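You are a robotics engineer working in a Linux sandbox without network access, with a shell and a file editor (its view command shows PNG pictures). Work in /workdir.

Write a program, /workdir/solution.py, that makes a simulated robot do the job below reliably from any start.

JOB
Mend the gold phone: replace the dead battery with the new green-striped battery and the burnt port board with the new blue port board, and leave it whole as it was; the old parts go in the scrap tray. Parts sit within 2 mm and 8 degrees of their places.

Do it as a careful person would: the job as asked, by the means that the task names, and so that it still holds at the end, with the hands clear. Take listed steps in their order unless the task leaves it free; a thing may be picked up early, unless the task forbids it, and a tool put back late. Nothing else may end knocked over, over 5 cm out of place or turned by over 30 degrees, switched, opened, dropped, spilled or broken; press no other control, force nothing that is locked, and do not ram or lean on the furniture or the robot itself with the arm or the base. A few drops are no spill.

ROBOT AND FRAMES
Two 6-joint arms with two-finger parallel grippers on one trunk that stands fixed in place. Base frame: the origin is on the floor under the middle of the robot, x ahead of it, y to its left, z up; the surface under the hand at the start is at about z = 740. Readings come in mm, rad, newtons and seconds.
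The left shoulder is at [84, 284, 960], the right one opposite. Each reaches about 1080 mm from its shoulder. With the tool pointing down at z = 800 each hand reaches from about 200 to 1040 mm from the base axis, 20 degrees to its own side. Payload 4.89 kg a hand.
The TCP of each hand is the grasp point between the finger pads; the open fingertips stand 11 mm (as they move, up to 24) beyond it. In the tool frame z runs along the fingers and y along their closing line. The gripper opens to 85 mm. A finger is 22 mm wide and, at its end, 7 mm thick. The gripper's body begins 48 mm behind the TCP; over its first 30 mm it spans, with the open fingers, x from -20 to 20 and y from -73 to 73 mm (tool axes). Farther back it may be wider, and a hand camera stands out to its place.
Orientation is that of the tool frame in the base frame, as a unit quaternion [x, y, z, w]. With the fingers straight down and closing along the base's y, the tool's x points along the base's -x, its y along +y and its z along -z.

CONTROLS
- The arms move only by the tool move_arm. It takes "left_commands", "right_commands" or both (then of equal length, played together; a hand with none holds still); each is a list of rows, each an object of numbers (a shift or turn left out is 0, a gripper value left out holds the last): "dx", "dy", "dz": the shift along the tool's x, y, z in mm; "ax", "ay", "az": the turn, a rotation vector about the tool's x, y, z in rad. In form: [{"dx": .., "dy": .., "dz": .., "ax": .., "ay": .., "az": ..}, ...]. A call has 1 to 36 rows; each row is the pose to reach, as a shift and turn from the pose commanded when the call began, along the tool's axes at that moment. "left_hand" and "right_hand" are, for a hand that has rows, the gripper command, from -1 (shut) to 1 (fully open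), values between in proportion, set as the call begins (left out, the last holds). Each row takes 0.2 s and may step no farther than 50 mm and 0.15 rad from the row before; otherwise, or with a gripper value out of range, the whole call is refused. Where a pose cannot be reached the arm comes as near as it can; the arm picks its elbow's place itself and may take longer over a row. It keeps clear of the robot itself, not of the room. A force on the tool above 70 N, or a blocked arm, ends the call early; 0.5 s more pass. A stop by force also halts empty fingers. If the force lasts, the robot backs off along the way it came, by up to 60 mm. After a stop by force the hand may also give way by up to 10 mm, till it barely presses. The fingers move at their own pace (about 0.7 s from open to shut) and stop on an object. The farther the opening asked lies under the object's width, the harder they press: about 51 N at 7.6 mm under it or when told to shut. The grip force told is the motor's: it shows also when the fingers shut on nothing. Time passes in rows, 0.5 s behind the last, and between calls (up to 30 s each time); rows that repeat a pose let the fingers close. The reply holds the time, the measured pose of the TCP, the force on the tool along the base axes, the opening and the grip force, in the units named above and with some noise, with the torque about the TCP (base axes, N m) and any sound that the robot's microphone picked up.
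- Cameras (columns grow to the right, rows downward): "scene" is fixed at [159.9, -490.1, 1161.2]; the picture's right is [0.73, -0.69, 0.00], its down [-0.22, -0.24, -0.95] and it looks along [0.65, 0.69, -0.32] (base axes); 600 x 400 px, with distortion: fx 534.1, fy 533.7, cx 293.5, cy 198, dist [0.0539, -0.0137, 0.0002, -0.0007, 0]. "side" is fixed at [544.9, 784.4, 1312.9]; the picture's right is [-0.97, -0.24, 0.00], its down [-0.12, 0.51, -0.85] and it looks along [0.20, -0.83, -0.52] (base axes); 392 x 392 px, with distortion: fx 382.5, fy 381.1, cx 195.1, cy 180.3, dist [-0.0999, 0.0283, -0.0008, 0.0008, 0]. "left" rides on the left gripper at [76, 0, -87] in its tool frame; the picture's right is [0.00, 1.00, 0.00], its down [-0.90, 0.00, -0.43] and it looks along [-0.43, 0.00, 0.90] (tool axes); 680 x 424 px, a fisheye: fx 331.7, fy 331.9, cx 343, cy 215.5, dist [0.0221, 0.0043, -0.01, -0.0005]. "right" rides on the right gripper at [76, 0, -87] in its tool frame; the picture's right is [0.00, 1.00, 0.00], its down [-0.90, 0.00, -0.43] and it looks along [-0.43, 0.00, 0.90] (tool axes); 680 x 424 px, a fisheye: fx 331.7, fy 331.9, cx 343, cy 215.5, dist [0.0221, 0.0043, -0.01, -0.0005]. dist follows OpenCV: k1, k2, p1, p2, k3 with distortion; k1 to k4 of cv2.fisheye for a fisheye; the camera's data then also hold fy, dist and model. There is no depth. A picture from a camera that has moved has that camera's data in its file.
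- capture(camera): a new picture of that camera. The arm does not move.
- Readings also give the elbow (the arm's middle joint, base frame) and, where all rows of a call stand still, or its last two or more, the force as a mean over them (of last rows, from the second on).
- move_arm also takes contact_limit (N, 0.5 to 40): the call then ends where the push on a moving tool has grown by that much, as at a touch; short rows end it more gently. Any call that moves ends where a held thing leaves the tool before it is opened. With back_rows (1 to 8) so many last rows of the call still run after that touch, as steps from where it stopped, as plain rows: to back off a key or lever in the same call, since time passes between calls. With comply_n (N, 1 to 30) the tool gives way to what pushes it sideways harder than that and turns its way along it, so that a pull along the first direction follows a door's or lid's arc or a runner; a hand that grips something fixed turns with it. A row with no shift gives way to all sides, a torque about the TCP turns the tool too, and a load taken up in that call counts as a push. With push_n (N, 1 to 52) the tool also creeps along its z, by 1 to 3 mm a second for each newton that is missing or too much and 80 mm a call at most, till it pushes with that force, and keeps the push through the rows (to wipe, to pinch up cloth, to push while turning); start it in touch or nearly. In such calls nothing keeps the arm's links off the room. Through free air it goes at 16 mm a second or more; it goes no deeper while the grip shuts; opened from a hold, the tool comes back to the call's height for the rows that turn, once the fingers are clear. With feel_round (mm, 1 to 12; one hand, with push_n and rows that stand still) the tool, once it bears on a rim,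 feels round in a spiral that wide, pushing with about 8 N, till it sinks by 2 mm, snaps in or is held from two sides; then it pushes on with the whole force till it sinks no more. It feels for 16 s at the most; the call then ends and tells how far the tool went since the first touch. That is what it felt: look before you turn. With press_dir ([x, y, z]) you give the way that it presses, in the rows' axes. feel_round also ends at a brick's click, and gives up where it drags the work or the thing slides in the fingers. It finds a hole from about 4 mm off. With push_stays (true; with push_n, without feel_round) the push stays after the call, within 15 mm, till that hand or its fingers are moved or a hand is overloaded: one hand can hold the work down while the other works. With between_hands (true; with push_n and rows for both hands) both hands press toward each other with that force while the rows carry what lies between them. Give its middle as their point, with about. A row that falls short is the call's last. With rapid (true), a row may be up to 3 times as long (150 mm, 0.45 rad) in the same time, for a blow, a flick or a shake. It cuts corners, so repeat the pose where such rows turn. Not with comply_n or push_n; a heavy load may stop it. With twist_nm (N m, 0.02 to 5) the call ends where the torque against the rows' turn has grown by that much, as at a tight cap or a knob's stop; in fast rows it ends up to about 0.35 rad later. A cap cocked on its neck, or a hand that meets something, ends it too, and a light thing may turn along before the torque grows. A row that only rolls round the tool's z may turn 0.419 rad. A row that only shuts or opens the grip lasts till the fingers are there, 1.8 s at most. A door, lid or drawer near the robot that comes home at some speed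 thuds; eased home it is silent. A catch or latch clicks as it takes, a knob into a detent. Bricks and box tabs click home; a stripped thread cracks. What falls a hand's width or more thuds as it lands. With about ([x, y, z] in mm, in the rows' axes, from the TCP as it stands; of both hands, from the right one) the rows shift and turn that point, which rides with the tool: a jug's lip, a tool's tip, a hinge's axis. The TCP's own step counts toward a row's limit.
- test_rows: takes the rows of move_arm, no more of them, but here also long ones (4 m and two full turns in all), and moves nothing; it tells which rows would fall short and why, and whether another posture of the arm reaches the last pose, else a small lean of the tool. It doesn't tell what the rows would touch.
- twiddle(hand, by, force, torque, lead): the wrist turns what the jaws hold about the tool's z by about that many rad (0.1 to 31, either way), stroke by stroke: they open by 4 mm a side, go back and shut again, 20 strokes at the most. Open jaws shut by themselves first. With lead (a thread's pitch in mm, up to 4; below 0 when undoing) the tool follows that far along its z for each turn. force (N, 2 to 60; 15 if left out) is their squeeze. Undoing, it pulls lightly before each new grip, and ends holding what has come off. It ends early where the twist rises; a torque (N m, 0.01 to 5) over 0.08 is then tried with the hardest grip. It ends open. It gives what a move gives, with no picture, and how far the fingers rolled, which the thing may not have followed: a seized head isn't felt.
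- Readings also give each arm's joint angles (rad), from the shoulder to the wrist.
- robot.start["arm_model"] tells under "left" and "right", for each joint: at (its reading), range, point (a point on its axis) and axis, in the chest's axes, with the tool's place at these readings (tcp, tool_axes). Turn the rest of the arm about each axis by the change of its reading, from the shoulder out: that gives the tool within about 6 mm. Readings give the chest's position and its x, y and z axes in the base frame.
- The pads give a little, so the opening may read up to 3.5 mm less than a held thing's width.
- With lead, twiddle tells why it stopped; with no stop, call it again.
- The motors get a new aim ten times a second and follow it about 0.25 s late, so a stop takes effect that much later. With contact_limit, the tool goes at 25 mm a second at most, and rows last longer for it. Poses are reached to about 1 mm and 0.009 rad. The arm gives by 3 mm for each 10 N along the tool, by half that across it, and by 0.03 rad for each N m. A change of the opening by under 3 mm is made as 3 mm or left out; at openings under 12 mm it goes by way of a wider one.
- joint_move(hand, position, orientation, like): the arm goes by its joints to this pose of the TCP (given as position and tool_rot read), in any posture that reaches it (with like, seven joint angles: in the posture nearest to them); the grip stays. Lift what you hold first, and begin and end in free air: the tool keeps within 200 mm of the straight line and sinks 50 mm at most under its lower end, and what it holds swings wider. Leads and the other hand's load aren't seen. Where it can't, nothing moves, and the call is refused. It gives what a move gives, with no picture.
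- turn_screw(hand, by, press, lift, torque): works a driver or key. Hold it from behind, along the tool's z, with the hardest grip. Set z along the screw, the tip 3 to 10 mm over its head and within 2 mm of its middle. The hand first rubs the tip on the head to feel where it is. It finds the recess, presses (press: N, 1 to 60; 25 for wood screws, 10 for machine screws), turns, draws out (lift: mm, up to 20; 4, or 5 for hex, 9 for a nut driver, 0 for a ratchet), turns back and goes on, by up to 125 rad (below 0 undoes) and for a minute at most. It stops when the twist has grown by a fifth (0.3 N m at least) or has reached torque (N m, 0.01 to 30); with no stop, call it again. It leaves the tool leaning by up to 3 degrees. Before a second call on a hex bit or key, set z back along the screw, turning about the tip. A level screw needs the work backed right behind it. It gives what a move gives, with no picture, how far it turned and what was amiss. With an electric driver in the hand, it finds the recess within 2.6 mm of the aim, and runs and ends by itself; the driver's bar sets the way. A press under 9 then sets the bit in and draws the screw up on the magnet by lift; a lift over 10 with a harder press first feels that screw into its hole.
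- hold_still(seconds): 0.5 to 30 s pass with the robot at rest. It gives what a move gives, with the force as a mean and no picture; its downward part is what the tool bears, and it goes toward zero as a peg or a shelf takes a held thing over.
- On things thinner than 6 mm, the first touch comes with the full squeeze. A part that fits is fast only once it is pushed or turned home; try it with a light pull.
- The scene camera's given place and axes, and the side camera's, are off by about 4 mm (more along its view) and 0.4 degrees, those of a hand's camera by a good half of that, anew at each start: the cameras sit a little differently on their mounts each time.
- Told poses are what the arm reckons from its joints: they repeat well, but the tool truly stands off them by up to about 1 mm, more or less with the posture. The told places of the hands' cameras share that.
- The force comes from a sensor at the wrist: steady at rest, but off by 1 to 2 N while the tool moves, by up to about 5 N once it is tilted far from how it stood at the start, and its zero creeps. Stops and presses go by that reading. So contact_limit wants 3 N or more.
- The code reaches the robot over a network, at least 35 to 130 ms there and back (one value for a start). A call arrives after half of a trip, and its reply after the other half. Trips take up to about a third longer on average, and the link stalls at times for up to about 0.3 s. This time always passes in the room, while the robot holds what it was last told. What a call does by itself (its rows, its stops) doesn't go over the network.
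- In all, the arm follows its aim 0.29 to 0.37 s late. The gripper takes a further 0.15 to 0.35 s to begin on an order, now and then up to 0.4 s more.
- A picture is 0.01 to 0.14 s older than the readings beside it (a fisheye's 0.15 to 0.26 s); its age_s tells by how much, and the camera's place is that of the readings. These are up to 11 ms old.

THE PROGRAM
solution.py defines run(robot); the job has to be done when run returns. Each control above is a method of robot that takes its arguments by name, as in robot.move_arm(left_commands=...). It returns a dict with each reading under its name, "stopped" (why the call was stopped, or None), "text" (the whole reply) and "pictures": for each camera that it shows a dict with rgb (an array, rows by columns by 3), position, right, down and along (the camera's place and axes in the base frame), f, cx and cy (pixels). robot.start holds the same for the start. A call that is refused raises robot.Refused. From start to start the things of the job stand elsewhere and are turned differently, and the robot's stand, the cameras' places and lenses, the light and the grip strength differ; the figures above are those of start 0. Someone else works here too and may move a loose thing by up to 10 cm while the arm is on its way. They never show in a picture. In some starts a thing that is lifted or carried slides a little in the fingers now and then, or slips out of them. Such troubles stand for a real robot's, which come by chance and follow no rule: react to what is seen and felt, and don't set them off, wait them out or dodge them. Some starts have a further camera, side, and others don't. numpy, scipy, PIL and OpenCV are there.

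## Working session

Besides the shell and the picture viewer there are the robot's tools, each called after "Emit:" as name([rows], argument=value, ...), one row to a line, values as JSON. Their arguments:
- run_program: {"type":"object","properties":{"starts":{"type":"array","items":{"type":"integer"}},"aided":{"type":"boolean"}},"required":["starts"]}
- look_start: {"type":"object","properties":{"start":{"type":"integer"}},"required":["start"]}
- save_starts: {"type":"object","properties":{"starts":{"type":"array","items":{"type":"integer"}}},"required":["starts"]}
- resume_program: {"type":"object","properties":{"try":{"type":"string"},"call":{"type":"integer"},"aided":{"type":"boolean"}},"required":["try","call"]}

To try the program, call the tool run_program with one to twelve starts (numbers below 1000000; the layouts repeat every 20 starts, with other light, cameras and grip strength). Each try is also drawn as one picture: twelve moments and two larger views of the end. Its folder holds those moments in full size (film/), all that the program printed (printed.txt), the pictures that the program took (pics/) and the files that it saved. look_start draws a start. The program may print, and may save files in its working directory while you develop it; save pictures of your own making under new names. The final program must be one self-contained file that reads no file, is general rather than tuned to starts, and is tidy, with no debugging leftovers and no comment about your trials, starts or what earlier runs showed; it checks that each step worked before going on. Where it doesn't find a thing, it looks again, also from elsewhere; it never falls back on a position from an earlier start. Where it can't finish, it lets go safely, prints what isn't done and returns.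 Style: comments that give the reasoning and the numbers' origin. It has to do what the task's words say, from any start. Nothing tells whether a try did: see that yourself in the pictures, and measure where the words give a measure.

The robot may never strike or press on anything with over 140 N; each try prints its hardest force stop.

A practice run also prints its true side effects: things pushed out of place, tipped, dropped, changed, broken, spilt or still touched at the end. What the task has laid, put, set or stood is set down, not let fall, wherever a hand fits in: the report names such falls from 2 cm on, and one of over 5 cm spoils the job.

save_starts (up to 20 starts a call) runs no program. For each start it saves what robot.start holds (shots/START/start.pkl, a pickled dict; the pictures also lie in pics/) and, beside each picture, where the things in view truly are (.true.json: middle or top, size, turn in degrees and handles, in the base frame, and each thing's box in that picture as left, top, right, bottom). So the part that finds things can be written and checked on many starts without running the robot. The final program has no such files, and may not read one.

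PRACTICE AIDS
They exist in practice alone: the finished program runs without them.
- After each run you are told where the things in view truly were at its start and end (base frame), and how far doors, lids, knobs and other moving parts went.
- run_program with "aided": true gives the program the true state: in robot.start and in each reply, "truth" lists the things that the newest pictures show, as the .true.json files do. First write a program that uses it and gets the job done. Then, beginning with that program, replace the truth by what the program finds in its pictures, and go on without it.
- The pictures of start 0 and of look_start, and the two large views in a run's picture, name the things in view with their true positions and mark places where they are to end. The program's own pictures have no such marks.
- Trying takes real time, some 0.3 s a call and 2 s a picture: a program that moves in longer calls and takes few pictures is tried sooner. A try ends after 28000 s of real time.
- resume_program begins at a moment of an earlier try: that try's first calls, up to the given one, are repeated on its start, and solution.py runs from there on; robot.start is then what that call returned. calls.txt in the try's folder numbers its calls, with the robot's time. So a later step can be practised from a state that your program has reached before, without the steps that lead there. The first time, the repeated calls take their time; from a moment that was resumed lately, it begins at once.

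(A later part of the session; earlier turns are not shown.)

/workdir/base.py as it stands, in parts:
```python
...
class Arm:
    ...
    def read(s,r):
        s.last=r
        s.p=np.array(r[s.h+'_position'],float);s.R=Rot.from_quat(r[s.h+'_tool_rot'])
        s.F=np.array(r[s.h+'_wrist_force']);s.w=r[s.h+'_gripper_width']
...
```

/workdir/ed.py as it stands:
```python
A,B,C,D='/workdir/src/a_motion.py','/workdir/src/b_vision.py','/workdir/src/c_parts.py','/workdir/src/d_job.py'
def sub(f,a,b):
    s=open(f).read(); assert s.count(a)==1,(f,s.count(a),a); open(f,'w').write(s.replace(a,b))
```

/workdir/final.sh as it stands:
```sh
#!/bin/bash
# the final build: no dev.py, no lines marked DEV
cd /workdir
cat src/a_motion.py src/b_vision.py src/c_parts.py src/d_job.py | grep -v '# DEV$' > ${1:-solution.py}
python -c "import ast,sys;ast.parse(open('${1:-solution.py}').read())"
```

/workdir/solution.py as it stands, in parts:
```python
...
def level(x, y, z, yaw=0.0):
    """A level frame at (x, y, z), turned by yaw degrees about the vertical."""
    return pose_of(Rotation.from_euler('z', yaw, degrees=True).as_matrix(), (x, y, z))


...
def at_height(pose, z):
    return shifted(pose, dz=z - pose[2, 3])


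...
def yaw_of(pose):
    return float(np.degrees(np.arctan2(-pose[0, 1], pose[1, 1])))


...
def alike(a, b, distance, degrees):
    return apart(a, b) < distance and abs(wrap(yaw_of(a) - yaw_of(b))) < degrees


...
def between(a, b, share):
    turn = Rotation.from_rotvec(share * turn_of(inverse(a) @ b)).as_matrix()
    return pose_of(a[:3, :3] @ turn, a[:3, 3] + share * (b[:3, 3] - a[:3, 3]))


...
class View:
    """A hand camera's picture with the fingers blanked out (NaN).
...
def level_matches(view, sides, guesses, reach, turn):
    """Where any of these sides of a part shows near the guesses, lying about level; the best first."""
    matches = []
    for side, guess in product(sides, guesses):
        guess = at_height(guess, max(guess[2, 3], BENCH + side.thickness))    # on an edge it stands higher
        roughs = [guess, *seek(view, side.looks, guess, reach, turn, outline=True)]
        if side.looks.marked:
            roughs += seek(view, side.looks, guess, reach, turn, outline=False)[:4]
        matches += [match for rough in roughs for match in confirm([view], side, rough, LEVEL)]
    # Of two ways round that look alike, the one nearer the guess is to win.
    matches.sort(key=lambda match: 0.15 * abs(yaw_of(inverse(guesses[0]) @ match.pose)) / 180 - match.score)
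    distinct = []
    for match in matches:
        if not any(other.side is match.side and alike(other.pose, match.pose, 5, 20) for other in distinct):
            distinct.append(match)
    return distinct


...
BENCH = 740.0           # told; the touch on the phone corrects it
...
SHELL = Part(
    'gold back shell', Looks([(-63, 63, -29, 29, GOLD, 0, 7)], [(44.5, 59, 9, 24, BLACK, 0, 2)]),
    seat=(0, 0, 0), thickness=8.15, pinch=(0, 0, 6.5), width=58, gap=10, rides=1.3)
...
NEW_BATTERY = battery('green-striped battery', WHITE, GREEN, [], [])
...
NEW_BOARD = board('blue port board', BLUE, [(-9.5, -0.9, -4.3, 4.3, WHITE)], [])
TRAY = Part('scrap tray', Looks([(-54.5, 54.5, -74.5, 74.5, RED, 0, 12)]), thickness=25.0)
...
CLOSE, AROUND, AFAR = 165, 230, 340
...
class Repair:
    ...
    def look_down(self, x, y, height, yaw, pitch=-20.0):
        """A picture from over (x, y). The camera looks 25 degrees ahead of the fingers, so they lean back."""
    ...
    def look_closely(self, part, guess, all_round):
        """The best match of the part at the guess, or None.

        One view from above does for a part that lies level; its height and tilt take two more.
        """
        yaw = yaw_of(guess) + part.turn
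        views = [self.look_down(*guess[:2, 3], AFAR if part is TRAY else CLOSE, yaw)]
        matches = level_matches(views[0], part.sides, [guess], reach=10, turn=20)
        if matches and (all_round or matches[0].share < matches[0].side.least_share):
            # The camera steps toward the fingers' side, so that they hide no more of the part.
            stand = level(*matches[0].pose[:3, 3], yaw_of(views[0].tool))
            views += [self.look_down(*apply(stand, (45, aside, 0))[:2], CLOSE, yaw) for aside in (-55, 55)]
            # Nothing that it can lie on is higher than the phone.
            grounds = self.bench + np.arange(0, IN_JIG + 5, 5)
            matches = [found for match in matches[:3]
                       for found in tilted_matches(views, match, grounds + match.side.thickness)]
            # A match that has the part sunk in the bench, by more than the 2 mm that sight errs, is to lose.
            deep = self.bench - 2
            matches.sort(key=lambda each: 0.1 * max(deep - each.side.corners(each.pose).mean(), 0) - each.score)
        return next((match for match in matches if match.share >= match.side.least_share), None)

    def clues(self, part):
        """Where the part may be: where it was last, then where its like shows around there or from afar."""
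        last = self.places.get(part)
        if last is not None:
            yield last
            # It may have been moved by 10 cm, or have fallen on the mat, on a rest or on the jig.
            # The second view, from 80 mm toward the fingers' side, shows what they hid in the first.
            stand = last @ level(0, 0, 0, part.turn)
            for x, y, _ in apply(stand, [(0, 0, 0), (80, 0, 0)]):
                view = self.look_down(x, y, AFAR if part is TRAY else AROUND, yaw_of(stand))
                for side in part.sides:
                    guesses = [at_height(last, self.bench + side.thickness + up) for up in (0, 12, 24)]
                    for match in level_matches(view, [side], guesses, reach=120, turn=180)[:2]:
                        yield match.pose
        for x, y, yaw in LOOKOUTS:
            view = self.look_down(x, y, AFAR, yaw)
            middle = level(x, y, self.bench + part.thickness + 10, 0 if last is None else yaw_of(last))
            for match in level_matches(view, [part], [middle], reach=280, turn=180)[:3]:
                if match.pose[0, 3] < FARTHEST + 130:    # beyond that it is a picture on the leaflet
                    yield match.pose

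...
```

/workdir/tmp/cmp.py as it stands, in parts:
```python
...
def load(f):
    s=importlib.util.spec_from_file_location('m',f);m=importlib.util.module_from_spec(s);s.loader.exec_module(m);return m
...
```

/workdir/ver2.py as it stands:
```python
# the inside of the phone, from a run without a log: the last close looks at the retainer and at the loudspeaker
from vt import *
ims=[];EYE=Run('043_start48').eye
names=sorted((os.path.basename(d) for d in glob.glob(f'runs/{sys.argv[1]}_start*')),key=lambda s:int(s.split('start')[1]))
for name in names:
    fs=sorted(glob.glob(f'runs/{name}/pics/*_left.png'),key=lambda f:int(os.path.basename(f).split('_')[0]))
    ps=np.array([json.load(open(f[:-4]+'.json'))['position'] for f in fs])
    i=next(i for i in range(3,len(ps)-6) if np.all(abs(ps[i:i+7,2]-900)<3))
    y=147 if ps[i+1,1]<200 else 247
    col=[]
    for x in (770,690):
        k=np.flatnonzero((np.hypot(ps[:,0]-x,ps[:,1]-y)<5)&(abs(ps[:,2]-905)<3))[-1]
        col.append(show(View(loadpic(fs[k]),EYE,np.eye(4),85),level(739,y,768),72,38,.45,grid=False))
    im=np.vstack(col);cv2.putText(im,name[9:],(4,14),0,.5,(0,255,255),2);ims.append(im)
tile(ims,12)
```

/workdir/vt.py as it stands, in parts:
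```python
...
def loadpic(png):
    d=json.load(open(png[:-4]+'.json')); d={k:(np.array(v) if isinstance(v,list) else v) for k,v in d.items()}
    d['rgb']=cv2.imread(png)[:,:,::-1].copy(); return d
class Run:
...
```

```bash
cd /workdir && cat > tmp/e48.py <<'E'
from ed import *
sub(D,"""        yaw = yaw_of(guess) + part.turn
        views = [self.look_down(*guess[:2, 3], AFAR if part is TRAY else CLOSE, yaw)]
        matches = level_matches(views[0], part.sides, [guess], reach=10, turn=20)
""","""        yaw = yaw_of(guess) + part.turn
        # A guess from a half-hidden tray can be off by half the tray's width.
        height, reach = (AFAR, 55) if part is TRAY else (CLOSE, 10)
        views = [self.look_down(*guess[:2, 3], height, yaw)]
        matches = level_matches(views[0], part.sides, [guess], reach, turn=20)
""")
sub(D,"""[:2], CLOSE, yaw) for aside in (-55, 55)]""","""[:2], height, yaw) for aside in (-55, 55)]""")
sub(D,'''    def clues(self, part):
''','''    def at_all_heights(self, side, pose):
        """The pose on the mat, on a rest and on the jig; a fit makes up for the 6 mm between."""
        return [at_height(pose, self.bench + side.thickness + up) for up in (0, 12, 24)]

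    def clues(self, part):
''')
sub(D,"""            # It may have been moved by 10 cm, or have fallen on the mat, on a rest or on the jig.
""","""            # It may have fallen, or have been moved by 10 cm.
""")
sub(D,"""                    guesses = [at_height(last, self.bench + side.thickness + up) for up in (0, 12, 24)]
""","""                    guesses = self.at_all_heights(side, last)
""")
sub(D,"""            middle = level(x, y, self.bench + part.thickness + 10, 0 if last is None else yaw_of(last))
            for match in level_matches(view, [part], [middle], reach=280, turn=180)[:3]:
""","""            guesses = self.at_all_heights(part, level(x, y, 0, 0 if last is None else yaw_of(last)))
            for match in level_matches(view, [part], guesses, reach=280, turn=180)[:3]:
""")
sub(B,"""    distinct = []
    for match in matches:
        if not any(other.side is match.side and alike(other.pose, match.pose, 5, 20) for other in distinct):
""","""    # Taken at different heights, one thing shows at places that differ the more, the farther out it is.
    distinct, near = [], max(5, reach / 15)
    for match in matches:
        if not any(other.side is match.side and alike(other.pose, match.pose, near, 20) for other in distinct):
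""")
E
PYTHONPATH=.:$PYTHONPATH python tmp/e48.py && ./final.sh; awk 'length>110' solution.py; wc solution.py
cat > tmp/far3.py <<'E'
import vt,time
from vt import *
import builtins
P=builtins.print
vt.note=lambda *a:None
EYE=Run('043_start48').eye
names=[os.path.basename(d) for r in sys.argv[1:] for d in sorted(glob.glob(f'runs/{r}_start*'))]
for name in names:
    fs=sorted(glob.glob(f'runs/{name}/pics/*_left.png'),key=lambda f:int(os.path.basename(f).split('_')[0]))[:26]
    ps=np.array([json.load(open(f[:-4]+'.json'))['position'] for f in fs])
    for lo in ((700,130),(700,30)):
        ks=np.flatnonzero((np.hypot(ps[:,0]-lo[0],ps[:,1]-lo[1])<6)&(abs(ps[:,2]-1080)<6))
        if not len(ks): continue
        v=View(loadpic(fs[ks[0]]),EYE,np.eye(4),85);out=[]
        for part in (SHELL,NEW_BATTERY,NEW_BOARD,TRAY):
            t=time.time()
            ms=[m for m in level_matches(v,[part],[level(*lo,BENCH+part.thickness+up,0) for up in (0,12,24)],280,180)[:3] if m.pose[0,3]<930]
            out.append('%d,%d,%d y%d %.2f/%d'%(*ms[0].pose[:3,3],yaw_of(ms[0].pose),ms[0].share,len(ms)) if ms else '-')
        P(name[9:],lo[1],' | '.join(out),'%.1fs'%(time.time()-t),flush=True)
E
export OMP_NUM_THREADS=1; (PYTHONPATH=.:$PYTHONPATH timeout 570 python tmp/far3.py 047 > tmp/far1.txt 2>&1 &  PYTHONPATH=.:$PYTHONPATH timeout 570 python tmp/far3.py 045 > tmp/far2.txt 2>&1; wait); cat tmp/far1.txt tmp/far2.txt
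```

```text
        if not any(other.side is match.side and alike(other.pose, match.pose, near, 20) for other in distinct):
    seat=(-6.3, 12, -3.0), thickness=3.7, pinch=(0, -2.5, 3.7), width=81, gap=4, turn=-90, lean=-15, rides=1.3)
            matches.sort(key=lambda each: 0.1 * max(deep - each.side.corners(each.pose).mean(), 0) - each.score)
 1229  8838 65032 solution.py
77 130 737,147,773 y0 0.67/1 | 613,21,763 y0 0.51/2 | 613,-68,766 y0 0.43/2 | 757,-67,775 y5 0.21/2 6.4s
78 130 737,144,769 y0 0.81/1 | 587,71,742 y2 0.58/2 | 596,-18,755 y3 0.56/1 | - 8.1s
78 30 741,145,769 y0 0.83/1 | 595,75,752 y2 0.45/3 | 601,-17,757 y2 0.50/1 | 815,-84,765 y34 0.82/2 7.0s
79 130 740,146,771 y0 0.84/1 | 609,-4,751 y-33 0.74/2 | 559,-81,755 y-34 0.49/2 | 763,-74,775 y1 0.20/2 6.5s
80 130 736,147,775 y0 0.81/1 | 663,28,762 y-9 0.57/2 | 646,-71,748 y-8 0.43/1 | - 6.1s
80 30 740,144,776 y0 0.83/1 | 667,25,757 y-9 0.62/2 | 652,-66,764 y-8 0.63/2 | 826,-63,772 y-22 0.88/2 6.1s
81 130 742,143,769 y0 0.77/1 | 586,94,763 y-22 0.46/2 | 548,7,757 y-22 0.61/1 | - 6.8s
81 30 740,148,770 y0 0.77/1 | 581,98,756 y-22 0.60/2 | 546,11,756 y-22 0.52/2 | 814,-24,765 y-1 0.85/3 7.2s
82 130 736,145,773 y0 0.81/1 | 628,-17,751 y-16 0.68/2 | 600,-110,747 y-16 0.49/1 | - 6.7s
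82 30 740,146,772 y0 0.79/1 | 632,-14,752 y-16 0.67/2 | 605,-105,752 y-15 0.66/1 | 818,-62,768 y-11 0.84/2 6.5s
83 130 735,145,770 y0 0.85/1 | 593,-25,741 y19 0.60/3 | 626,-112,746 y20 0.45/1 | - 6.6s
83 30 739,145,769 y0 0.74/1 | 600,-17,756 y19 0.57/3 | 630,-107,750 y19 0.62/1 | 822,-49,761 y-6 0.84/2 6.5s
84 130 736,148,770 y0 0.85/1 | 627,20,749 y21 0.48/3 | 665,-60,761 y21 0.60/1 | 800,21,786 y4 0.52/3 6.7s
84 30 737,147,770 y0 0.87/1 | 631,22,754 y21 0.65/2 | 665,-64,754 y20 0.68/2 | 813,6,765 y4 0.91/3 6.5s
65 130 - | 643,76,760 y-4 0.64/2 | 636,-17,759 y-3 0.68/2 | 781,19,768 y-2 0.80/2 6.4s
65 30 739,248,775 y0 0.80/2 | 642,78,755 y-3 0.49/2 | 635,-16,755 y-2 0.63/1 | 780,19,770 y-1 0.73/2 7.8s
66 130 739,147,761 y0 0.78/1 | 675,-18,746 y-2 0.65/3 | 672,-112,744 y0 0.47/1 | - 7.6s
66 30 736,148,761 y0 0.94/1 | 673,-17,746 y-2 0.60/3 | 669,-112,742 y0 0.64/1 | 862,-54,758 y-1 0.84/3 6.4s
67 130 737,142,767 y0 0.81/1 | 658,8,754 y-22 0.61/2 | 621,-83,745 y-22 0.47/2 | - 6.1s
67 30 741,145,768 y0 0.93/1 | 662,11,752 y-22 0.62/2 | 628,-74,755 y-22 0.56/1 | 827,-74,757 y-15 0.84/2 6.2s
68 130 739,148,771 y0 0.90/1 | 581,54,764 y-8 0.47/2 | 560,-44,749 y-7 0.62/2 | 763,-25,775 y-16 0.69/3 7.5s
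69 130 741,147,771 y0 0.80/1 | 668,-27,748 y-7 0.65/2 | 656,-117,753 y-8 0.47/2 | 790,-18,776 y0 0.56/2 6.7s
70 130 737,147,771 y0 0.74/1 | 688,24,759 y8 0.60/3 | 702,-62,766 y9 0.51/1 | - 6.6s
70 30 739,145,771 y0 0.80/1 | 690,22,757 y8 0.60/1 | 704,-70,756 y9 0.61/1 | 834,-48,768 y0 0.84/3 6.5s
71 130 - | 642,87,761 y6 0.51/2 | 654,-2,767 y7 0.51/1 | 788,111,772 y2 0.91/2 6.4s
71 30 737,247,776 y0 0.75/1 | 643,85,764 y6 0.53/3 | 653,-6,759 y4 0.49/1 | 781,105,776 y8 0.21/2 6.7s
72 130 738,148,772 y0 0.87/1 | 610,13,751 y-34 0.67/2 | 554,-65,746 y-34 0.49/3 | - 6.6s
72 30 736,146,771 y0 0.81/1 | 610,15,758 y-34 0.42/3 | 559,-60,763 y-35 0.54/1 | 783,-107,763 y-37 0.72/2 6.4s
```

```bash
cd /workdir; pkill -f far3.py; cat > tmp/e49.py <<'E'
from ed import *
sub(B,"""    distinct, near = [], max(5, reach / 15)
    for match in matches:
        if not any(other.side is match.side and alike(other.pose, match.pose, near, 20) for other in distinct):
""","""    distinct, near = [], max(5, reach / 15)
    for match in matches:
        if not any(each.side is match.side and alike(each.pose, match.pose, near, 20) for each in distinct):
""")
E
PYTHONPATH=.:$PYTHONPATH python tmp/e49.py && ./final.sh; diff tmp/solution_047.py solution.py; python -c "import ast;ast.parse(open('solution.py').read())"; cp solution.py tmp/solution_048.py; cp -r src tmp/src_048
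```

```text
503c503,504
<     distinct = []
---
>     # Taken at different heights, one thing shows at places that differ the more, the farther out it is.
>     distinct, near = [], max(5, reach / 15)
505c506
<         if not any(other.side is match.side and alike(other.pose, match.pose, 5, 20) for other in distinct):
---
>         if not any(each.side is match.side and alike(each.pose, match.pose, near, 20) for each in distinct):
861,862c862,865
<         views = [self.look_down(*guess[:2, 3], AFAR if part is TRAY else CLOSE, yaw)]
<         matches = level_matches(views[0], part.sides, [guess], reach=10, turn=20)
---
>         # A guess from a half-hidden tray can be off by half the tray's width.
>         height, reach = (AFAR, 55) if part is TRAY else (CLOSE, 10)
>         views = [self.look_down(*guess[:2, 3], height, yaw)]
>         matches = level_matches(views[0], part.sides, [guess], reach, turn=20)
866c869
<             views += [self.look_down(*apply(stand, (45, aside, 0))[:2], CLOSE, yaw) for aside in (-55, 55)]
---
>             views += [self.look_down(*apply(stand, (45, aside, 0))[:2], height, yaw) for aside in (-55, 55)]
875a879,882
>     def at_all_heights(self, side, pose):
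>         """The pose on the mat, on a rest and on the jig; a fit makes up for the 6 mm between."""
>         return [at_height(pose, self.bench + side.thickness + up) for up in (0, 12, 24)]
> 
881c888
<             # It may have been moved by 10 cm, or have fallen on the mat, on a rest or on the jig.
---
>             # It may have fallen, or have been moved by 10 cm.
887c894
<                     guesses = [at_height(last, self.bench + side.thickness + up) for up in (0, 12, 24)]
---
>                     guesses = self.at_all_heights(side, last)
892,893c899,900
<             middle = level(x, y, self.bench + part.thickness + 10, 0 if last is None else yaw_of(last))
<             for match in level_matches(view, [part], [middle], reach=280, turn=180)[:3]:
---
>             guesses = self.at_all_heights(part, level(x, y, 0, 0 if last is None else yaw_of(last)))
>             for match in level_matches(view, [part], guesses, reach=280, turn=180)[:3]:
```

```bash
cd /workdir && sed -i 's/^for name in names:/for name in [n for n in names if n!="047_start82"]:/' ver2.py && PYTHONPATH=.:$PYTHONPATH python ver2.py 047
```

```text
(no output)
```

View /workdir/tmp/m.png

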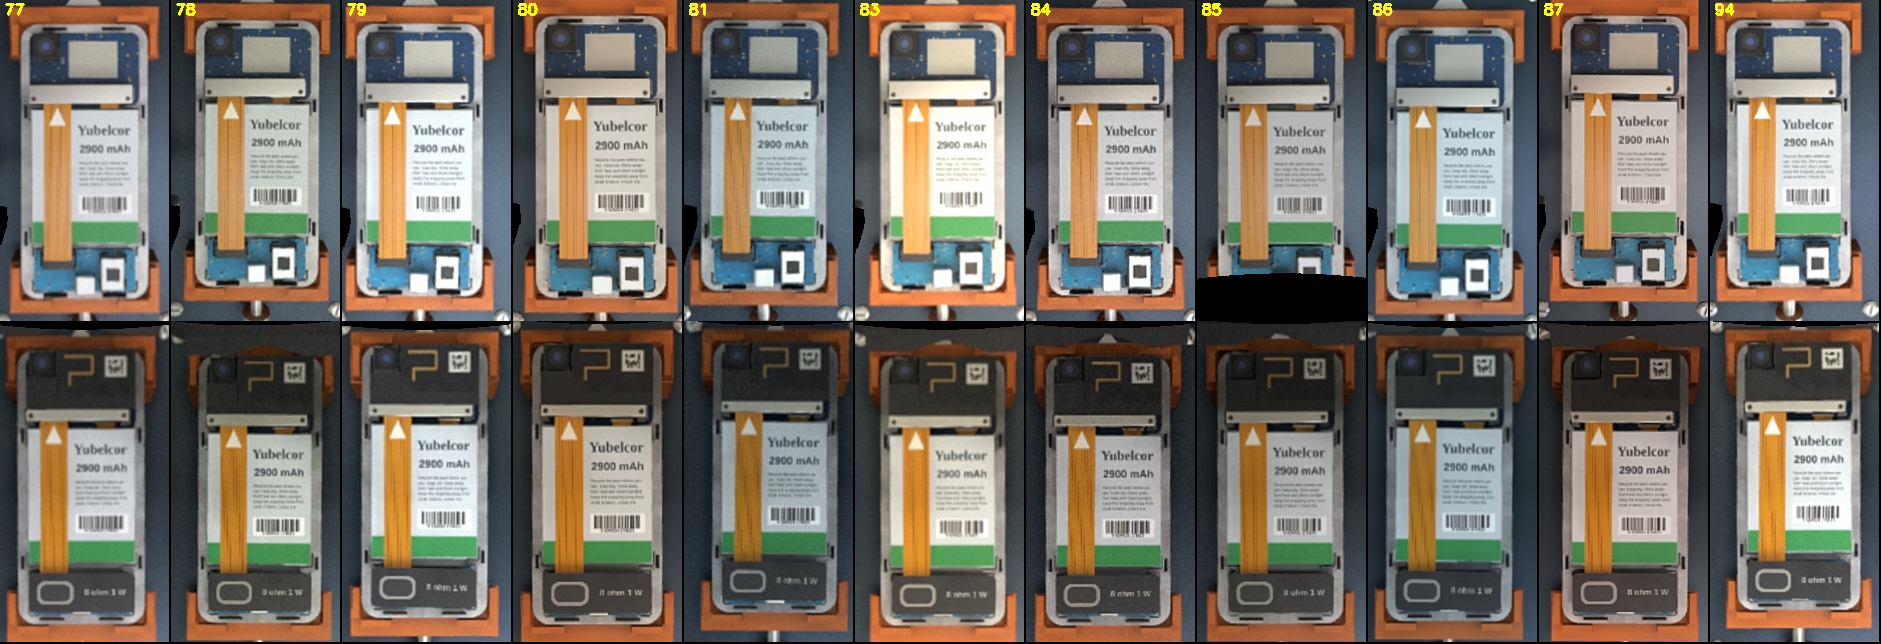

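Emit:
run_program(starts=[88,89,90,91,92,93,95,96,97,98,99,102], aided=false)

```text
start 88: the program ran to its end; ended at 1033 s after 572 calls; force stops 0; side effects: none; picture: runs/048_start88/film.png
truly, at the start (base frame, mm): green-striped battery middle [583.0, 49.0, 755.0], turned -99.0 degrees; blue port board middle [565.0, -42.0, 755.0], turned -99.0 degrees; phone mid frame middle [739.0, 147.0, 765.0], turned -90.0 degrees; gold back shell middle [739.0, 147.0, 767.0], turned -90.0 degrees; scrap top [769.0, -37.0, 744.0], turned -107.0 degrees; ribbed rest middle [759.0, 347.0, 745.0], turned -90.0 degrees; yellow sim card middle [681.0, 575.0, 753.0], turned -90.0 degrees; spares rest middle [572.0, 2.0, 746.0], turned -99.0 degrees; new display middle [572.0, -382.0, 753.0], turned 180.0 degrees; display rest middle [622.0, -382.0, 746.0], turned -90.0 degrees; white torch module middle [754.0, 619.0, 755.0], turned -90.0 degrees; ringer speaker middle [681.0, 647.0, 755.0], turned -90.0 degrees; rubber press pad middle [677.0, -382.0, 757.0], turned -90.0 degrees; steel board shield middle [831.0, 575.0, 755.0], turned -90.0 degrees; module rest middle [759.0, 647.0, 746.0], turned -90.0 degrees; scrap tray middle [769.0, -37.0, 752.0], turned -107.0 degrees
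truly, at the end (base frame, mm): green-striped battery middle [737.0, 147.0, 765.0], turned -90.0 degrees; blue port board middle [690.0, 147.0, 766.0], turned -90.0 degrees; phone mid frame middle [739.0, 147.0, 765.0], turned -90.0 degrees; gold back shell middle [739.0, 147.0, 767.0], turned -90.0 degrees; dead battery middle [764.0, -52.0, 746.0], turned -107.0 degrees; burnt port board middle [777.0, 8.0, 746.0], turned -17.0 degrees; scrap top [769.0, -38.0, 744.0], turned -106.0 degrees; scrap tray middle [769.0, -38.0, 752.0], turned -106.0 degrees; leaflet middle [1021.0, 130.0, 873.0], turned -86.0 degrees; spares rest middle [572.0, 2.0, 746.0], turned -99.0 degrees; new display middle [572.0, -382.0, 753.0], turned 180.0 degrees; red frame middle [637.0, -617.0, 756.0], turned 180.0 degrees; display rest middle [622.0, -382.0, 746.0], turned -90.0 degrees; rubber press pad middle [677.0, -382.0, 757.0], turned -90.0 degrees; ribbed rest middle [759.0, 347.0, 745.0], turned -90.0 degrees; drip tray middle [807.0, -427.0, 749.0], turned -90.0 degrees
the dead battery slipped out of the fingers; trying again
The phone is mended.

start 89: the program ran to its end; ended at 1107 s after 618 calls; force stops 0; side effects: none; picture: runs/048_start89/film.png
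truly, at the start (base frame, mm): green-striped battery middle [671.0, -25.0, 755.0], turned -97.0 degrees; blue port board middle [655.0, -117.0, 755.0], turned -97.0 degrees; phone mid frame middle [739.0, 147.0, 765.0], turned -90.0 degrees; gold back shell middle [739.0, 147.0, 767.0], turned -90.0 degrees; scrap top [798.0, -30.0, 744.0], turned -88.0 degrees; new display middle [572.0, -382.0, 753.0], turned 180.0 degrees; spares rest middle [661.0, -72.0, 746.0], turned -97.0 degrees; rubber press pad middle [677.0, -382.0, 757.0], turned -90.0 degrees; display rest middle [622.0, -382.0, 746.0], turned -90.0 degrees; ribbed rest middle [759.0, 347.0, 745.0], turned -90.0 degrees; yellow sim card middle [681.0, 575.0, 753.0], turned -90.0 degrees; coin motor middle [754.0, 567.0, 755.0], turned -90.0 degrees; scrap tray middle [798.0, -30.0, 752.0], turned -88.0 degrees; ringer speaker middle [681.0, 647.0, 755.0], turned -90.0 degrees; white torch module middle [754.0, 619.0, 755.0], turned -90.0 degrees; drip tray middle [807.0, -427.0, 749.0], turned -90.0 degrees
truly, at the end (base frame, mm): green-striped battery middle [737.0, 147.0, 765.0], turned -90.0 degrees; blue port board middle [690.0, 147.0, 766.0], turned -90.0 degrees; phone mid frame middle [739.0, 147.0, 765.0], turned -90.0 degrees; gold back shell middle [739.0, 147.0, 767.0], turned -90.0 degrees; dead battery middle [798.0, -43.0, 746.0], turned -88.0 degrees; burnt port board middle [792.0, 16.0, 746.0], turned 2.0 degrees; scrap top [798.0, -30.0, 744.0], turned -88.0 degrees; scrap tray middle [798.0, -30.0, 752.0], turned -88.0 degrees; leaflet middle [1014.0, 103.0, 873.0], turned -93.0 degrees; spares rest middle [661.0, -72.0, 746.0], turned -97.0 degrees; new display middle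 [572.0, -382.0, 753.0], turned 180.0 degrees; red frame middle [637.0, -617.0, 756.0], turned 180.0 degrees; display rest middle [622.0, -382.0, 746.0], turned -90.0 degrees; rubber press pad middle [677.0, -382.0, 757.0], turned -90.0 degrees; ribbed rest middle [759.0, 347.0, 745.0], turned -90.0 degrees; drip tray middle [807.0, -427.0, 749.0], turned -90.0 degrees
the ribbon bridge slipped out of the fingers; trying again
something keeps the fingers from the ribbon bridge; trying again
something keeps the fingers from the ribbon bridge; trying again
something keeps the fingers from the ribbon bridge; trying again
The phone is mended.

start 90: the program ran to its end; ended at 1042 s after 535 calls; force stops 0; side effects: none; picture: runs/048_start90/film.png
truly, at the start (base frame, mm): green-striped battery middle [694.0, 24.0, 755.0], turned -81.0 degrees; blue port board middle [704.0, -69.0, 755.0], turned -81.0 degrees; phone mid frame middle [739.0, 147.0, 765.0], turned -90.0 degrees; gold back shell middle [739.0, 147.0, 767.0], turned -90.0 degrees; scrap top [836.0, -48.0, 744.0], turned -90.0 degrees; yellow sim card middle [681.0, 575.0, 753.0], turned -90.0 degrees; coin motor middle [754.0, 567.0, 755.0], turned -90.0 degrees; ribbed rest middle [759.0, 347.0, 745.0], turned -90.0 degrees; ringer speaker middle [681.0, 647.0, 755.0], turned -90.0 degrees; spares rest middle [698.0, -24.0, 746.0], turned -81.0 degrees; white torch module middle [754.0, 619.0, 755.0], turned -90.0 degrees; new display middle [572.0, -382.0, 753.0], turned 180.0 degrees; steel board shield middle [831.0, 575.0, 755.0], turned -90.0 degrees; display rest middle [622.0, -382.0, 746.0], turned -90.0 degrees; module rest middle [759.0, 647.0, 746.0], turned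 -90.0 degrees; square camera middle [754.0, 672.0, 755.0], turned -90.0 degrees
truly, at the end (base frame, mm): green-striped battery middle [737.0, 147.0, 765.0], turned -90.0 degrees; blue port board middle [690.0, 147.0, 766.0], turned -90.0 degrees; phone mid frame middle [739.0, 147.0, 765.0], turned -90.0 degrees; gold back shell middle [739.0, 147.0, 767.0], turned -90.0 degrees; dead battery middle [835.0, -62.0, 746.0], turned -90.0 degrees; burnt port board middle [834.0, -5.0, 746.0], turned 0.0 degrees; scrap top [836.0, -48.0, 744.0], turned -90.0 degrees; scrap tray middle [836.0, -48.0, 752.0], turned -90.0 degrees; spares rest middle [698.0, -24.0, 746.0], turned -81.0 degrees; leaflet middle [1009.0, 176.0, 873.0], turned -91.0 degrees; new display middle [572.0, -382.0, 753.0], turned 180.0 degrees; red frame middle [637.0, -617.0, 756.0], turned 180.0 degrees; display rest middle [622.0, -382.0, 746.0], turned -90.0 degrees; rubber press pad middle [677.0, -382.0, 757.0], turned -90.0 degrees; ribbed rest middle [759.0, 347.0, 745.0], turned -90.0 degrees; drip tray middle [807.0, -427.0, 749.0], turned -90.0 degrees
The phone is mended.

start 91: the program ran to its end; ended at 990 s after 540 calls; force stops 0; side effects: none; picture: runs/048_start91/film.png
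truly, at the start (base frame, mm): green-striped battery middle [647.0, 87.0, 755.0], turned -84.0 degrees; blue port board middle [653.0, -6.0, 755.0], turned -84.0 degrees; phone mid frame middle [739.0, 247.0, 765.0], turned -90.0 degrees; gold back shell middle [739.0, 247.0, 767.0], turned -90.0 degrees; scrap top [789.0, 109.0, 744.0], turned -88.0 degrees; spares rest middle [648.0, 38.0, 746.0], turned -84.0 degrees; ribbed rest middle [759.0, 447.0, 745.0], turned -90.0 degrees; yellow sim card middle [681.0, 675.0, 753.0], turned -90.0 degrees; new display middle [572.0, -282.0, 753.0], turned -180.0 degrees; coin motor middle [754.0, 667.0, 755.0], turned -90.0 degrees; display rest middle [622.0, -282.0, 746.0], turned -90.0 degrees; rubber press pad middle [677.0, -282.0, 757.0], turned -90.0 degrees; scrap tray middle [789.0, 109.0, 752.0], turned -88.0 degrees; ringer speaker middle [681.0, 747.0, 755.0], turned -90.0 degrees; white torch module middle [754.0, 719.0, 755.0], turned -90.0 degrees; steel board shield middle [831.0, 675.0, 755.0], turned -90.0 degrees
truly, at the end (base frame, mm): green-striped battery middle [737.0, 247.0, 765.0], turned -90.0 degrees; blue port board middle [690.0, 247.0, 766.0], turned -90.0 degrees; phone mid frame middle [739.0, 247.0, 765.0], turned -90.0 degrees; gold back shell middle [739.0, 247.0, 767.0], turned -90.0 degrees; dead battery middle [790.0, 124.0, 746.0], turned -88.0 degrees; burnt port board middle [785.0, 62.0, 746.0], turned 2.0 degrees; scrap top [789.0, 107.0, 744.0], turned -88.0 degrees; scrap tray middle [789.0, 107.0, 752.0], turned -88.0 degrees; spares rest middle [648.0, 38.0, 746.0], turned -84.0 degrees; leaflet middle [1027.0, 206.0, 873.0], turned -93.0 degrees; red frame middle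 [637.0, -517.0, 756.0], turned -180.0 degrees; new display middle [572.0, -282.0, 753.0], turned -180.0 degrees; display rest middle [622.0, -282.0, 746.0], turned -90.0 degrees; rubber press pad middle [677.0, -282.0, 757.0], turned -90.0 degrees; ribbed rest middle [759.0, 447.0, 745.0], turned -90.0 degrees
The phone is mended.

start 92: the program ran to its end; ended at 1018 s after 542 calls; force stops 0; side effects: none; picture: runs/048_start92/film.png
truly, at the start (base frame, mm): green-striped battery middle [617.0, 13.0, 755.0], turned -125.0 degrees; blue port board middle [561.0, -61.0, 755.0], turned -125.0 degrees; phone mid frame middle [739.0, 147.0, 765.0], turned -90.0 degrees; gold back shell middle [739.0, 147.0, 767.0], turned -90.0 degrees; scrap top [786.0, -108.0, 744.0], turned -127.0 degrees; scrap tray middle [786.0, -108.0, 752.0], turned -127.0 degrees; rubber press pad middle [677.0, -382.0, 757.0], turned -90.0 degrees; spares rest middle [587.0, -24.0, 746.0], turned -125.0 degrees; display rest middle [622.0, -382.0, 746.0], turned -90.0 degrees; new display middle [572.0, -382.0, 753.0], turned 180.0 degrees; drip tray middle [807.0, -427.0, 749.0], turned -90.0 degrees; ribbed rest middle [759.0, 347.0, 745.0], turned -90.0 degrees; yellow sim card middle [681.0, 575.0, 753.0], turned -90.0 degrees; ringer speaker middle [681.0, 647.0, 755.0], turned -90.0 degrees; leaflet middle [1014.0, 57.0, 873.0], turned -93.0 degrees
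truly, at the end (base frame, mm): green-striped battery middle [737.0, 147.0, 765.0], turned -90.0 degrees; blue port board middle [690.0, 147.0, 766.0], turned -90.0 degrees; phone mid frame middle [739.0, 147.0, 765.0], turned -90.0 degrees; gold back shell middle [739.0, 147.0, 767.0], turned -90.0 degrees; dead battery middle [777.0, -120.0, 746.0], turned -128.0 degrees; burnt port board middle [810.0, -71.0, 746.0], turned -39.0 degrees; scrap top [786.0, -108.0, 744.0], turned -127.0 degrees; scrap tray middle [786.0, -108.0, 752.0], turned -127.0 degrees; leaflet middle [1014.0, 57.0, 873.0], turned -93.0 degrees; spares rest middle [587.0, -24.0, 746.0], turned -125.0 degrees; new display middle [572.0, -382.0, 753.0], turned 180.0 degrees; red frame middle [637.0, -617.0, 756.0], turned 180.0 degrees; display rest middle [622.0, -382.0, 746.0], turned -90.0 degrees; rubber press pad middle [677.0, -382.0, 757.0], turned -90.0 degrees; drip tray middle [807.0, -427.0, 749.0], turned -90.0 degrees
The phone is mended.

start 93: the program ran to its end; ended at 986 s after 543 calls; force stops 0; side effects: none; picture: runs/048_start93/film.png
truly, at the start (base frame, mm): green-striped battery middle [656.0, 29.0, 755.0], turned -83.0 degrees; blue port board middle [664.0, -64.0, 755.0], turned -83.0 degrees; phone mid frame middle [739.0, 147.0, 765.0], turned -90.0 degrees; gold back shell middle [739.0, 147.0, 767.0], turned -90.0 degrees; scrap top [799.0, -51.0, 744.0], turned -93.0 degrees; spares rest middle [658.0, -19.0, 746.0], turned -83.0 degrees; scrap tray middle [799.0, -51.0, 752.0], turned -93.0 degrees; new display middle [572.0, -382.0, 753.0], turned 180.0 degrees; display rest middle [622.0, -382.0, 746.0], turned -90.0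 degrees; rubber press pad middle [677.0, -382.0, 757.0], turned -90.0 degrees; ribbed rest middle [759.0, 347.0, 745.0], turned -90.0 degrees; yellow sim card middle [681.0, 575.0, 753.0], turned -90.0 degrees; coin motor middle [754.0, 567.0, 755.0], turned -90.0 degrees
truly, at the end (base frame, mm): green-striped battery middle [737.0, 147.0, 765.0], turned -90.0 degrees; blue port board middle [690.0, 147.0, 766.0], turned -90.0 degrees; phone mid frame middle [739.0, 147.0, 765.0], turned -90.0 degrees; gold back shell middle [739.0, 147.0, 767.0], turned -90.0 degrees; dead battery middle [801.0, -62.0, 746.0], turned -93.0 degrees; burnt port board middle [799.0, -1.0, 746.0], turned -3.0 degrees; scrap top [799.0, -51.0, 744.0], turned -93.0 degrees; scrap tray middle [799.0, -51.0, 752.0], turned -93.0 degrees; leaflet middle [1021.0, 134.0, 873.0], turned -93.0 degrees; spares rest middle [658.0, -19.0, 746.0], turned -83.0 degrees; new display middle [572.0, -382.0, 753.0], turned 180.0 degrees; red frame middle [637.0, -617.0, 756.0], turned 180.0 degrees; display rest middle [622.0, -382.0, 746.0], turned -90.0 degrees; rubber press pad middle [677.0, -382.0, 757.0], turned -90.0 degrees; ribbed rest middle [759.0, 347.0, 745.0], turned -90.0 degrees; drip tray middle [807.0, -427.0, 749.0], turned -90.0 degrees
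The phone is mended.

start 95: the program ran to its end; ended at 982 s after 538 calls; force stops 0; side effects: none; picture: runs/048_start95/film.png
truly, at the start (base frame, mm): green-striped battery middle [590.0, 11.0, 755.0], turned -58.0 degrees; blue port board middle [635.0, -70.0, 755.0], turned -58.0 degrees; phone mid frame middle [739.0, 147.0, 765.0], turned -90.0 degrees; gold back shell middle [739.0, 147.0, 767.0], turned -90.0 degrees; scrap top [796.0, -13.0, 744.0], turned -102.0 degrees; spares rest middle [612.0, -32.0, 746.0], turned -58.0 degrees; new display middle [572.0, -382.0, 753.0], turned 180.0 degrees; display rest middle [622.0, -382.0, 746.0], turned -90.0 degrees; rubber press pad middle [677.0, -382.0, 757.0], turned -90.0 degrees; ribbed rest middle [759.0, 347.0, 745.0], turned -90.0 degrees; yellow sim card middle [681.0, 575.0, 753.0], turned -90.0 degrees; scrap tray middle [796.0, -13.0, 752.0], turned -102.0 degrees; coin motor middle [754.0, 567.0, 755.0], turned -90.0 degrees; ringer speaker middle [681.0, 647.0, 755.0], turned -90.0 degrees
truly, at the end (base frame, mm): green-striped battery middle [737.0, 147.0, 765.0], turned -90.0 degrees; blue port board middle [690.0, 147.0, 766.0], turned -90.0 degrees; phone mid frame middle [739.0, 147.0, 765.0], turned -90.0 degrees; gold back shell middle [739.0, 147.0, 767.0], turned -90.0 degrees; dead battery middle [802.0, 3.0, 746.0], turned -101.0 degrees; burnt port board middle [782.0, -57.0, 746.0], turned -13.0 degrees; scrap top [796.0, -13.0, 744.0], turned -102.0 degrees; scrap tray middle [796.0, -13.0, 752.0], turned -102.0 degrees; spares rest middle [612.0, -32.0, 746.0], turned -58.0 degrees; new display middle [572.0, -382.0, 753.0], turned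 180.0 degrees; red frame middle [637.0, -617.0, 756.0], turned 180.0 degrees; display rest middle [622.0, -382.0, 746.0], turned -90.0 degrees; rubber press pad middle [677.0, -382.0, 757.0], turned -90.0 degrees; leaflet middle [1001.0, 245.0, 873.0], turned -90.0 degrees; ribbed rest middle [759.0, 347.0, 745.0], turned -90.0 degrees; drip tray middle [807.0, -427.0, 749.0], turned -90.0 degrees
The phone is mended.

start 96: the program ran to its end; ended at 1068 s after 610 calls; force stops 0; side effects: none; picture: runs/048_start96/film.png
truly, at the start (base frame, mm): green-striped battery middle [584.0, 0.0, 755.0], turned -72.0 degrees; blue port board middle [609.0, -89.0, 755.0], turned -72.0 degrees; phone mid frame middle [739.0, 147.0, 765.0], turned -90.0 degrees; gold back shell middle [739.0, 147.0, 767.0], turned -90.0 degrees; scrap top [811.0, -56.0, 744.0], turned -100.0 degrees; spares rest middle [595.0, -46.0, 746.0], turned -72.0 degrees; ribbed rest middle [759.0, 347.0, 745.0], turned -90.0 degrees; yellow sim card middle [681.0, 575.0, 753.0], turned -90.0 degrees; scrap tray middle [811.0, -56.0, 752.0], turned -100.0 degrees; ringer speaker middle [681.0, 647.0, 755.0], turned -90.0 degrees; white torch module middle [754.0, 619.0, 755.0], turned -90.0 degrees; steel board shield middle [831.0, 575.0, 755.0], turned -90.0 degrees; new display middle [572.0, -382.0, 753.0], turned 180.0 degrees; display rest middle [622.0, -382.0, 746.0], turned -90.0 degrees; module rest middle [759.0, 647.0, 746.0], turned -90.0 degrees; square camera middle [754.0, 672.0, 755.0], turned -90.0 degrees
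truly, at the end (base frame, mm): green-striped battery middle [737.0, 147.0, 765.0], turned -90.0 degrees; blue port board middle [690.0, 146.0, 766.0], turned -90.0 degrees; phone mid frame middle [739.0, 147.0, 765.0], turned -90.0 degrees; gold back shell middle [739.0, 147.0, 767.0], turned -90.0 degrees; dead battery middle [807.0, -65.0, 746.0], turned -10.0 degrees; burnt port board middle [816.0, -10.0, 746.0], turned -10.0 degrees; scrap top [811.0, -56.0, 744.0], turned -100.0 degrees; scrap tray middle [811.0, -56.0, 752.0], turned -100.0 degrees; leaflet middle [1016.0, 152.0, 873.0], turned -92.0 degrees; new display middle [572.0, -382.0, 753.0], turned 180.0 degrees; spares rest middle [595.0, -46.0, 746.0], turned -72.0 degrees; red frame middle [637.0, -617.0, 756.0], turned 180.0 degrees; display rest middle [622.0, -382.0, 746.0], turned -90.0 degrees; rubber press pad middle [677.0, -382.0, 757.0], turned -90.0 degrees; ribbed rest middle [759.0, 347.0, 745.0], turned -90.0 degrees; drip tray middle [807.0, -427.0, 749.0], turned -90.0 degrees
the dead battery slipped out of the fingers; trying again
the blue port board slipped out of the fingers; trying again
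The phone is mended.

start 97: the program ran to its end; ended at 959 s after 532 calls; force stops 0; side effects: none; picture: runs/048_start97/film.png
truly, at the start (base frame, mm): green-striped battery middle [617.0, 19.0, 755.0], turned -91.0 degrees; blue port board middle [612.0, -74.0, 755.0], turned -91.0 degrees; phone mid frame middle [739.0, 147.0, 765.0], turned -90.0 degrees; gold back shell middle [739.0, 147.0, 767.0], turned -90.0 degrees; scrap top [768.0, -75.0, 744.0], turned -83.0 degrees; spares rest middle [613.0, -29.0, 746.0], turned -91.0 degrees; ribbed rest middle [759.0, 347.0, 745.0], turned -90.0 degrees; scrap tray middle [768.0, -75.0, 752.0], turned -83.0 degrees; coin motor middle [754.0, 567.0, 755.0], turned -90.0 degrees; yellow sim card middle [681.0, 575.0, 753.0], turned -90.0 degrees; steel board shield middle [831.0, 575.0, 755.0], turned -90.0 degrees; white torch module middle [754.0, 619.0, 755.0], turned -90.0 degrees; new display middle [572.0, -382.0, 753.0], turned 180.0 degrees; ringer speaker middle [681.0, 647.0, 755.0], turned -90.0 degrees; display rest middle [622.0, -382.0, 746.0], turned -90.0 degrees; rubber press pad middle [677.0, -382.0, 757.0], turned -90.0 degrees
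truly, at the end (base frame, mm): green-striped battery middle [737.0, 147.0, 765.0], turned -90.0 degrees; blue port board middle [690.0, 147.0, 766.0], turned -90.0 degrees; phone mid frame middle [739.0, 147.0, 765.0], turned -90.0 degrees; gold back shell middle [739.0, 147.0, 767.0], turned -90.0 degrees; dead battery middle [770.0, -89.0, 746.0], turned -83.0 degrees; burnt port board middle [757.0, -31.0, 746.0], turned 7.0 degrees; scrap top [768.0, -75.0, 744.0], turned -83.0 degrees; scrap tray middle [768.0, -75.0, 752.0], turned -83.0 degrees; spares rest middle [613.0, -29.0, 746.0], turned -91.0 degrees; new display middle [572.0, -382.0, 753.0], turned 180.0 degrees; leaflet middle [1031.0, 122.0, 873.0], turned -91.0 degrees; red frame middle [637.0, -617.0, 756.0], turned 180.0 degrees; display rest middle [622.0, -382.0, 746.0], turned -90.0 degrees; rubber press pad middle [677.0, -382.0, 757.0], turned -90.0 degrees; ribbed rest middle [759.0, 347.0, 745.0], turned -90.0 degrees; drip tray middle [807.0, -427.0, 749.0], turned -90.0 degrees
The phone is mended.

start 98: the program ran to its end; ended at 981 s after 546 calls; force stops 0; side effects: none; picture: runs/048_start98/film.png
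truly, at the start (base frame, mm): green-striped battery middle [598.0, 77.0, 755.0], turned -87.0 degrees; blue port board middle [598.0, -17.0, 755.0], turned -87.0 degrees; phone mid frame middle [739.0, 147.0, 765.0], turned -90.0 degrees; gold back shell middle [739.0, 147.0, 767.0], turned -90.0 degrees; scrap top [815.0, -84.0, 744.0], turned -56.0 degrees; spares rest middle [596.0, 28.0, 746.0], turned -87.0 degrees; new display middle [572.0, -382.0, 753.0], turned 180.0 degrees; display rest middle [622.0, -382.0, 746.0], turned -90.0 degrees; rubber press pad middle [677.0, -382.0, 757.0], turned -90.0 degrees; scrap tray middle [815.0, -84.0, 752.0], turned -56.0 degrees; ribbed rest middle [759.0, 347.0, 745.0], turned -90.0 degrees; yellow sim card middle [681.0, 575.0, 753.0], turned -90.0 degrees
truly, at the end (base frame, mm): green-striped battery middle [737.0, 147.0, 765.0], turned -90.0 degrees; blue port board middle [690.0, 147.0, 766.0], turned -90.0 degrees; phone mid frame middle [739.0, 147.0, 765.0], turned -90.0 degrees; gold back shell middle [739.0, 147.0, 767.0], turned -90.0 degrees; dead battery middle [821.0, -95.0, 746.0], turned -56.0 degrees; burnt port board middle [783.0, -48.0, 746.0], turned 34.0 degrees; scrap top [815.0, -84.0, 744.0], turned -56.0 degrees; scrap tray middle [815.0, -84.0, 752.0], turned -56.0 degrees; spares rest middle [596.0, 28.0, 746.0], turned -87.0 degrees; new display middle [572.0, -382.0, 753.0], turned 180.0 degrees; red frame middle [637.0, -617.0, 756.0], turned 180.0 degrees; display rest middle [622.0, -382.0, 746.0], turned -90.0 degrees; rubber press pad middle [677.0, -382.0, 757.0], turned -90.0 degrees; leaflet middle [1020.0, 242.0, 873.0], turned -87.0 degrees; ribbed rest middle [759.0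, 347.0, 745.0], turned -90.0 degrees; drip tray middle [807.0, -427.0, 749.0], turned -90.0 degrees
The phone is mended.

start 99: the program ran to its end; ended at 1111 s after 596 calls; force stops 0; side effects: none; picture: runs/048_start99/film.png
truly, at the start (base frame, mm): green-striped battery middle [614.0, -3.0, 755.0], turned -123.0 degrees; blue port board middle [560.0, -80.0, 755.0], turned -123.0 degrees; phone mid frame middle [739.0, 147.0, 765.0], turned -90.0 degrees; gold back shell middle [739.0, 147.0, 767.0], turned -90.0 degrees; scrap top [781.0, -82.0, 744.0], turned -84.0 degrees; spares rest middle [584.0, -42.0, 746.0], turned -123.0 degrees; ribbed rest middle [759.0, 347.0, 745.0], turned -90.0 degrees; new display middle [572.0, -382.0, 753.0], turned 180.0 degrees; scrap tray middle [781.0, -82.0, 752.0], turned -84.0 degrees; display rest middle [622.0, -382.0, 746.0], turned -90.0 degrees; rubber press pad middle [677.0, -382.0, 757.0], turned -90.0 degrees; yellow sim card middle [681.0, 575.0, 753.0], turned -90.0 degrees; coin motor middle [754.0, 567.0, 755.0], turned -90.0 degrees
truly, at the end (base frame, mm): green-striped battery middle [737.0, 147.0, 765.0], turned -90.0 degrees; blue port board middle [690.0, 147.0, 766.0], turned -90.0 degrees; phone mid frame middle [739.0, 147.0, 765.0], turned -90.0 degrees; gold back shell middle [739.0, 147.0, 767.0], turned -90.0 degrees; dead battery middle [792.0, -106.0, 746.0], turned -76.0 degrees; burnt port board middle [772.0, -35.0, 746.0], turned 6.0 degrees; scrap top [781.0, -83.0, 744.0], turned -84.0 degrees; scrap tray middle [781.0, -83.0, 752.0], turned -84.0 degrees; spares rest middle [584.0, -42.0, 746.0], turned -123.0 degrees; new display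 middle [572.0, -382.0, 753.0], turned 180.0 degrees; leaflet middle [1004.0, 177.0, 873.0], turned -90.0 degrees; red frame middle [637.0, -617.0, 756.0], turned 180.0 degrees; display rest middle [622.0, -382.0, 746.0], turned -90.0 degrees; rubber press pad middle [677.0, -382.0, 757.0], turned -90.0 degrees; ribbed rest middle [759.0, 347.0, 745.0], turned -90.0 degrees; drip tray middle [807.0, -427.0, 749.0], turned -90.0 degrees
the dead battery slipped out of the fingers; trying again
the green-striped battery slipped out of the fingers; trying again
The phone is mended.

start 102: the program ran to its end; ended at 969 s after 532 calls; force stops 0; side effects: none; picture: runs/048_start102/film.png
truly, at the start (base frame, mm): green-striped battery middle [637.0, -14.0, 755.0], turned -106.0 degrees; blue port board middle [607.0, -102.0, 755.0], turned -106.0 degrees; phone mid frame middle [739.0, 147.0, 765.0], turned -90.0 degrees; gold back shell middle [739.0, 147.0, 767.0], turned -90.0 degrees; scrap top [819.0, -62.0, 744.0], turned -101.0 degrees; spares rest middle [619.0, -59.0, 746.0], turned -106.0 degrees; ribbed rest middle [759.0, 347.0, 745.0], turned -90.0 degrees; scrap tray middle [819.0, -62.0, 752.0], turned -101.0 degrees; new display middle [572.0, -382.0, 753.0], turned 180.0 degrees; yellow sim card middle [681.0, 575.0, 753.0], turned -90.0 degrees; display rest middle [622.0, -382.0, 746.0], turned -90.0 degrees; rubber press pad middle [677.0, -382.0, 757.0], turned -90.0 degrees; coin motor middle [754.0, 567.0, 755.0], turned -90.0 degrees; ringer speaker middle [681.0, 647.0, 755.0], turned -90.0 degrees; white torch module middle [754.0, 619.0, 755.0], turned -90.0 degrees
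truly, at the end (base frame, mm): green-striped battery middle [737.0, 147.0, 765.0], turned -90.0 degrees; blue port board middle [690.0, 147.0, 766.0], turned -90.0 degrees; phone mid frame middle [739.0, 147.0, 765.0], turned -90.0 degrees; gold back shell middle [739.0, 147.0, 767.0], turned -90.0 degrees; dead battery middle [817.0, -77.0, 746.0], turned -102.0 degrees; burnt port board middle [825.0, -16.0, 746.0], turned -12.0 degrees; scrap top [819.0, -62.0, 744.0], turned -101.0 degrees; scrap tray middle [819.0, -62.0, 752.0], turned -101.0 degrees; leaflet middle [1022.0, 95.0, 873.0], turned -92.0 degrees; spares rest middle [619.0, -59.0, 746.0], turned -106.0 degrees; new display middle [572.0, -382.0, 753.0], turned 180.0 degrees; red frame middle [637.0, -617.0, 756.0], turned 180.0 degrees; display rest middle [622.0, -382.0, 746.0], turned -90.0 degrees; rubber press pad middle [677.0, -382.0, 757.0], turned -90.0 degrees; ribbed rest middle [759.0, 347.0, 745.0], turned -90.0 degrees; drip tray middle [807.0, -427.0, 749.0], turned -90.0 degrees
The phone is mended.
```

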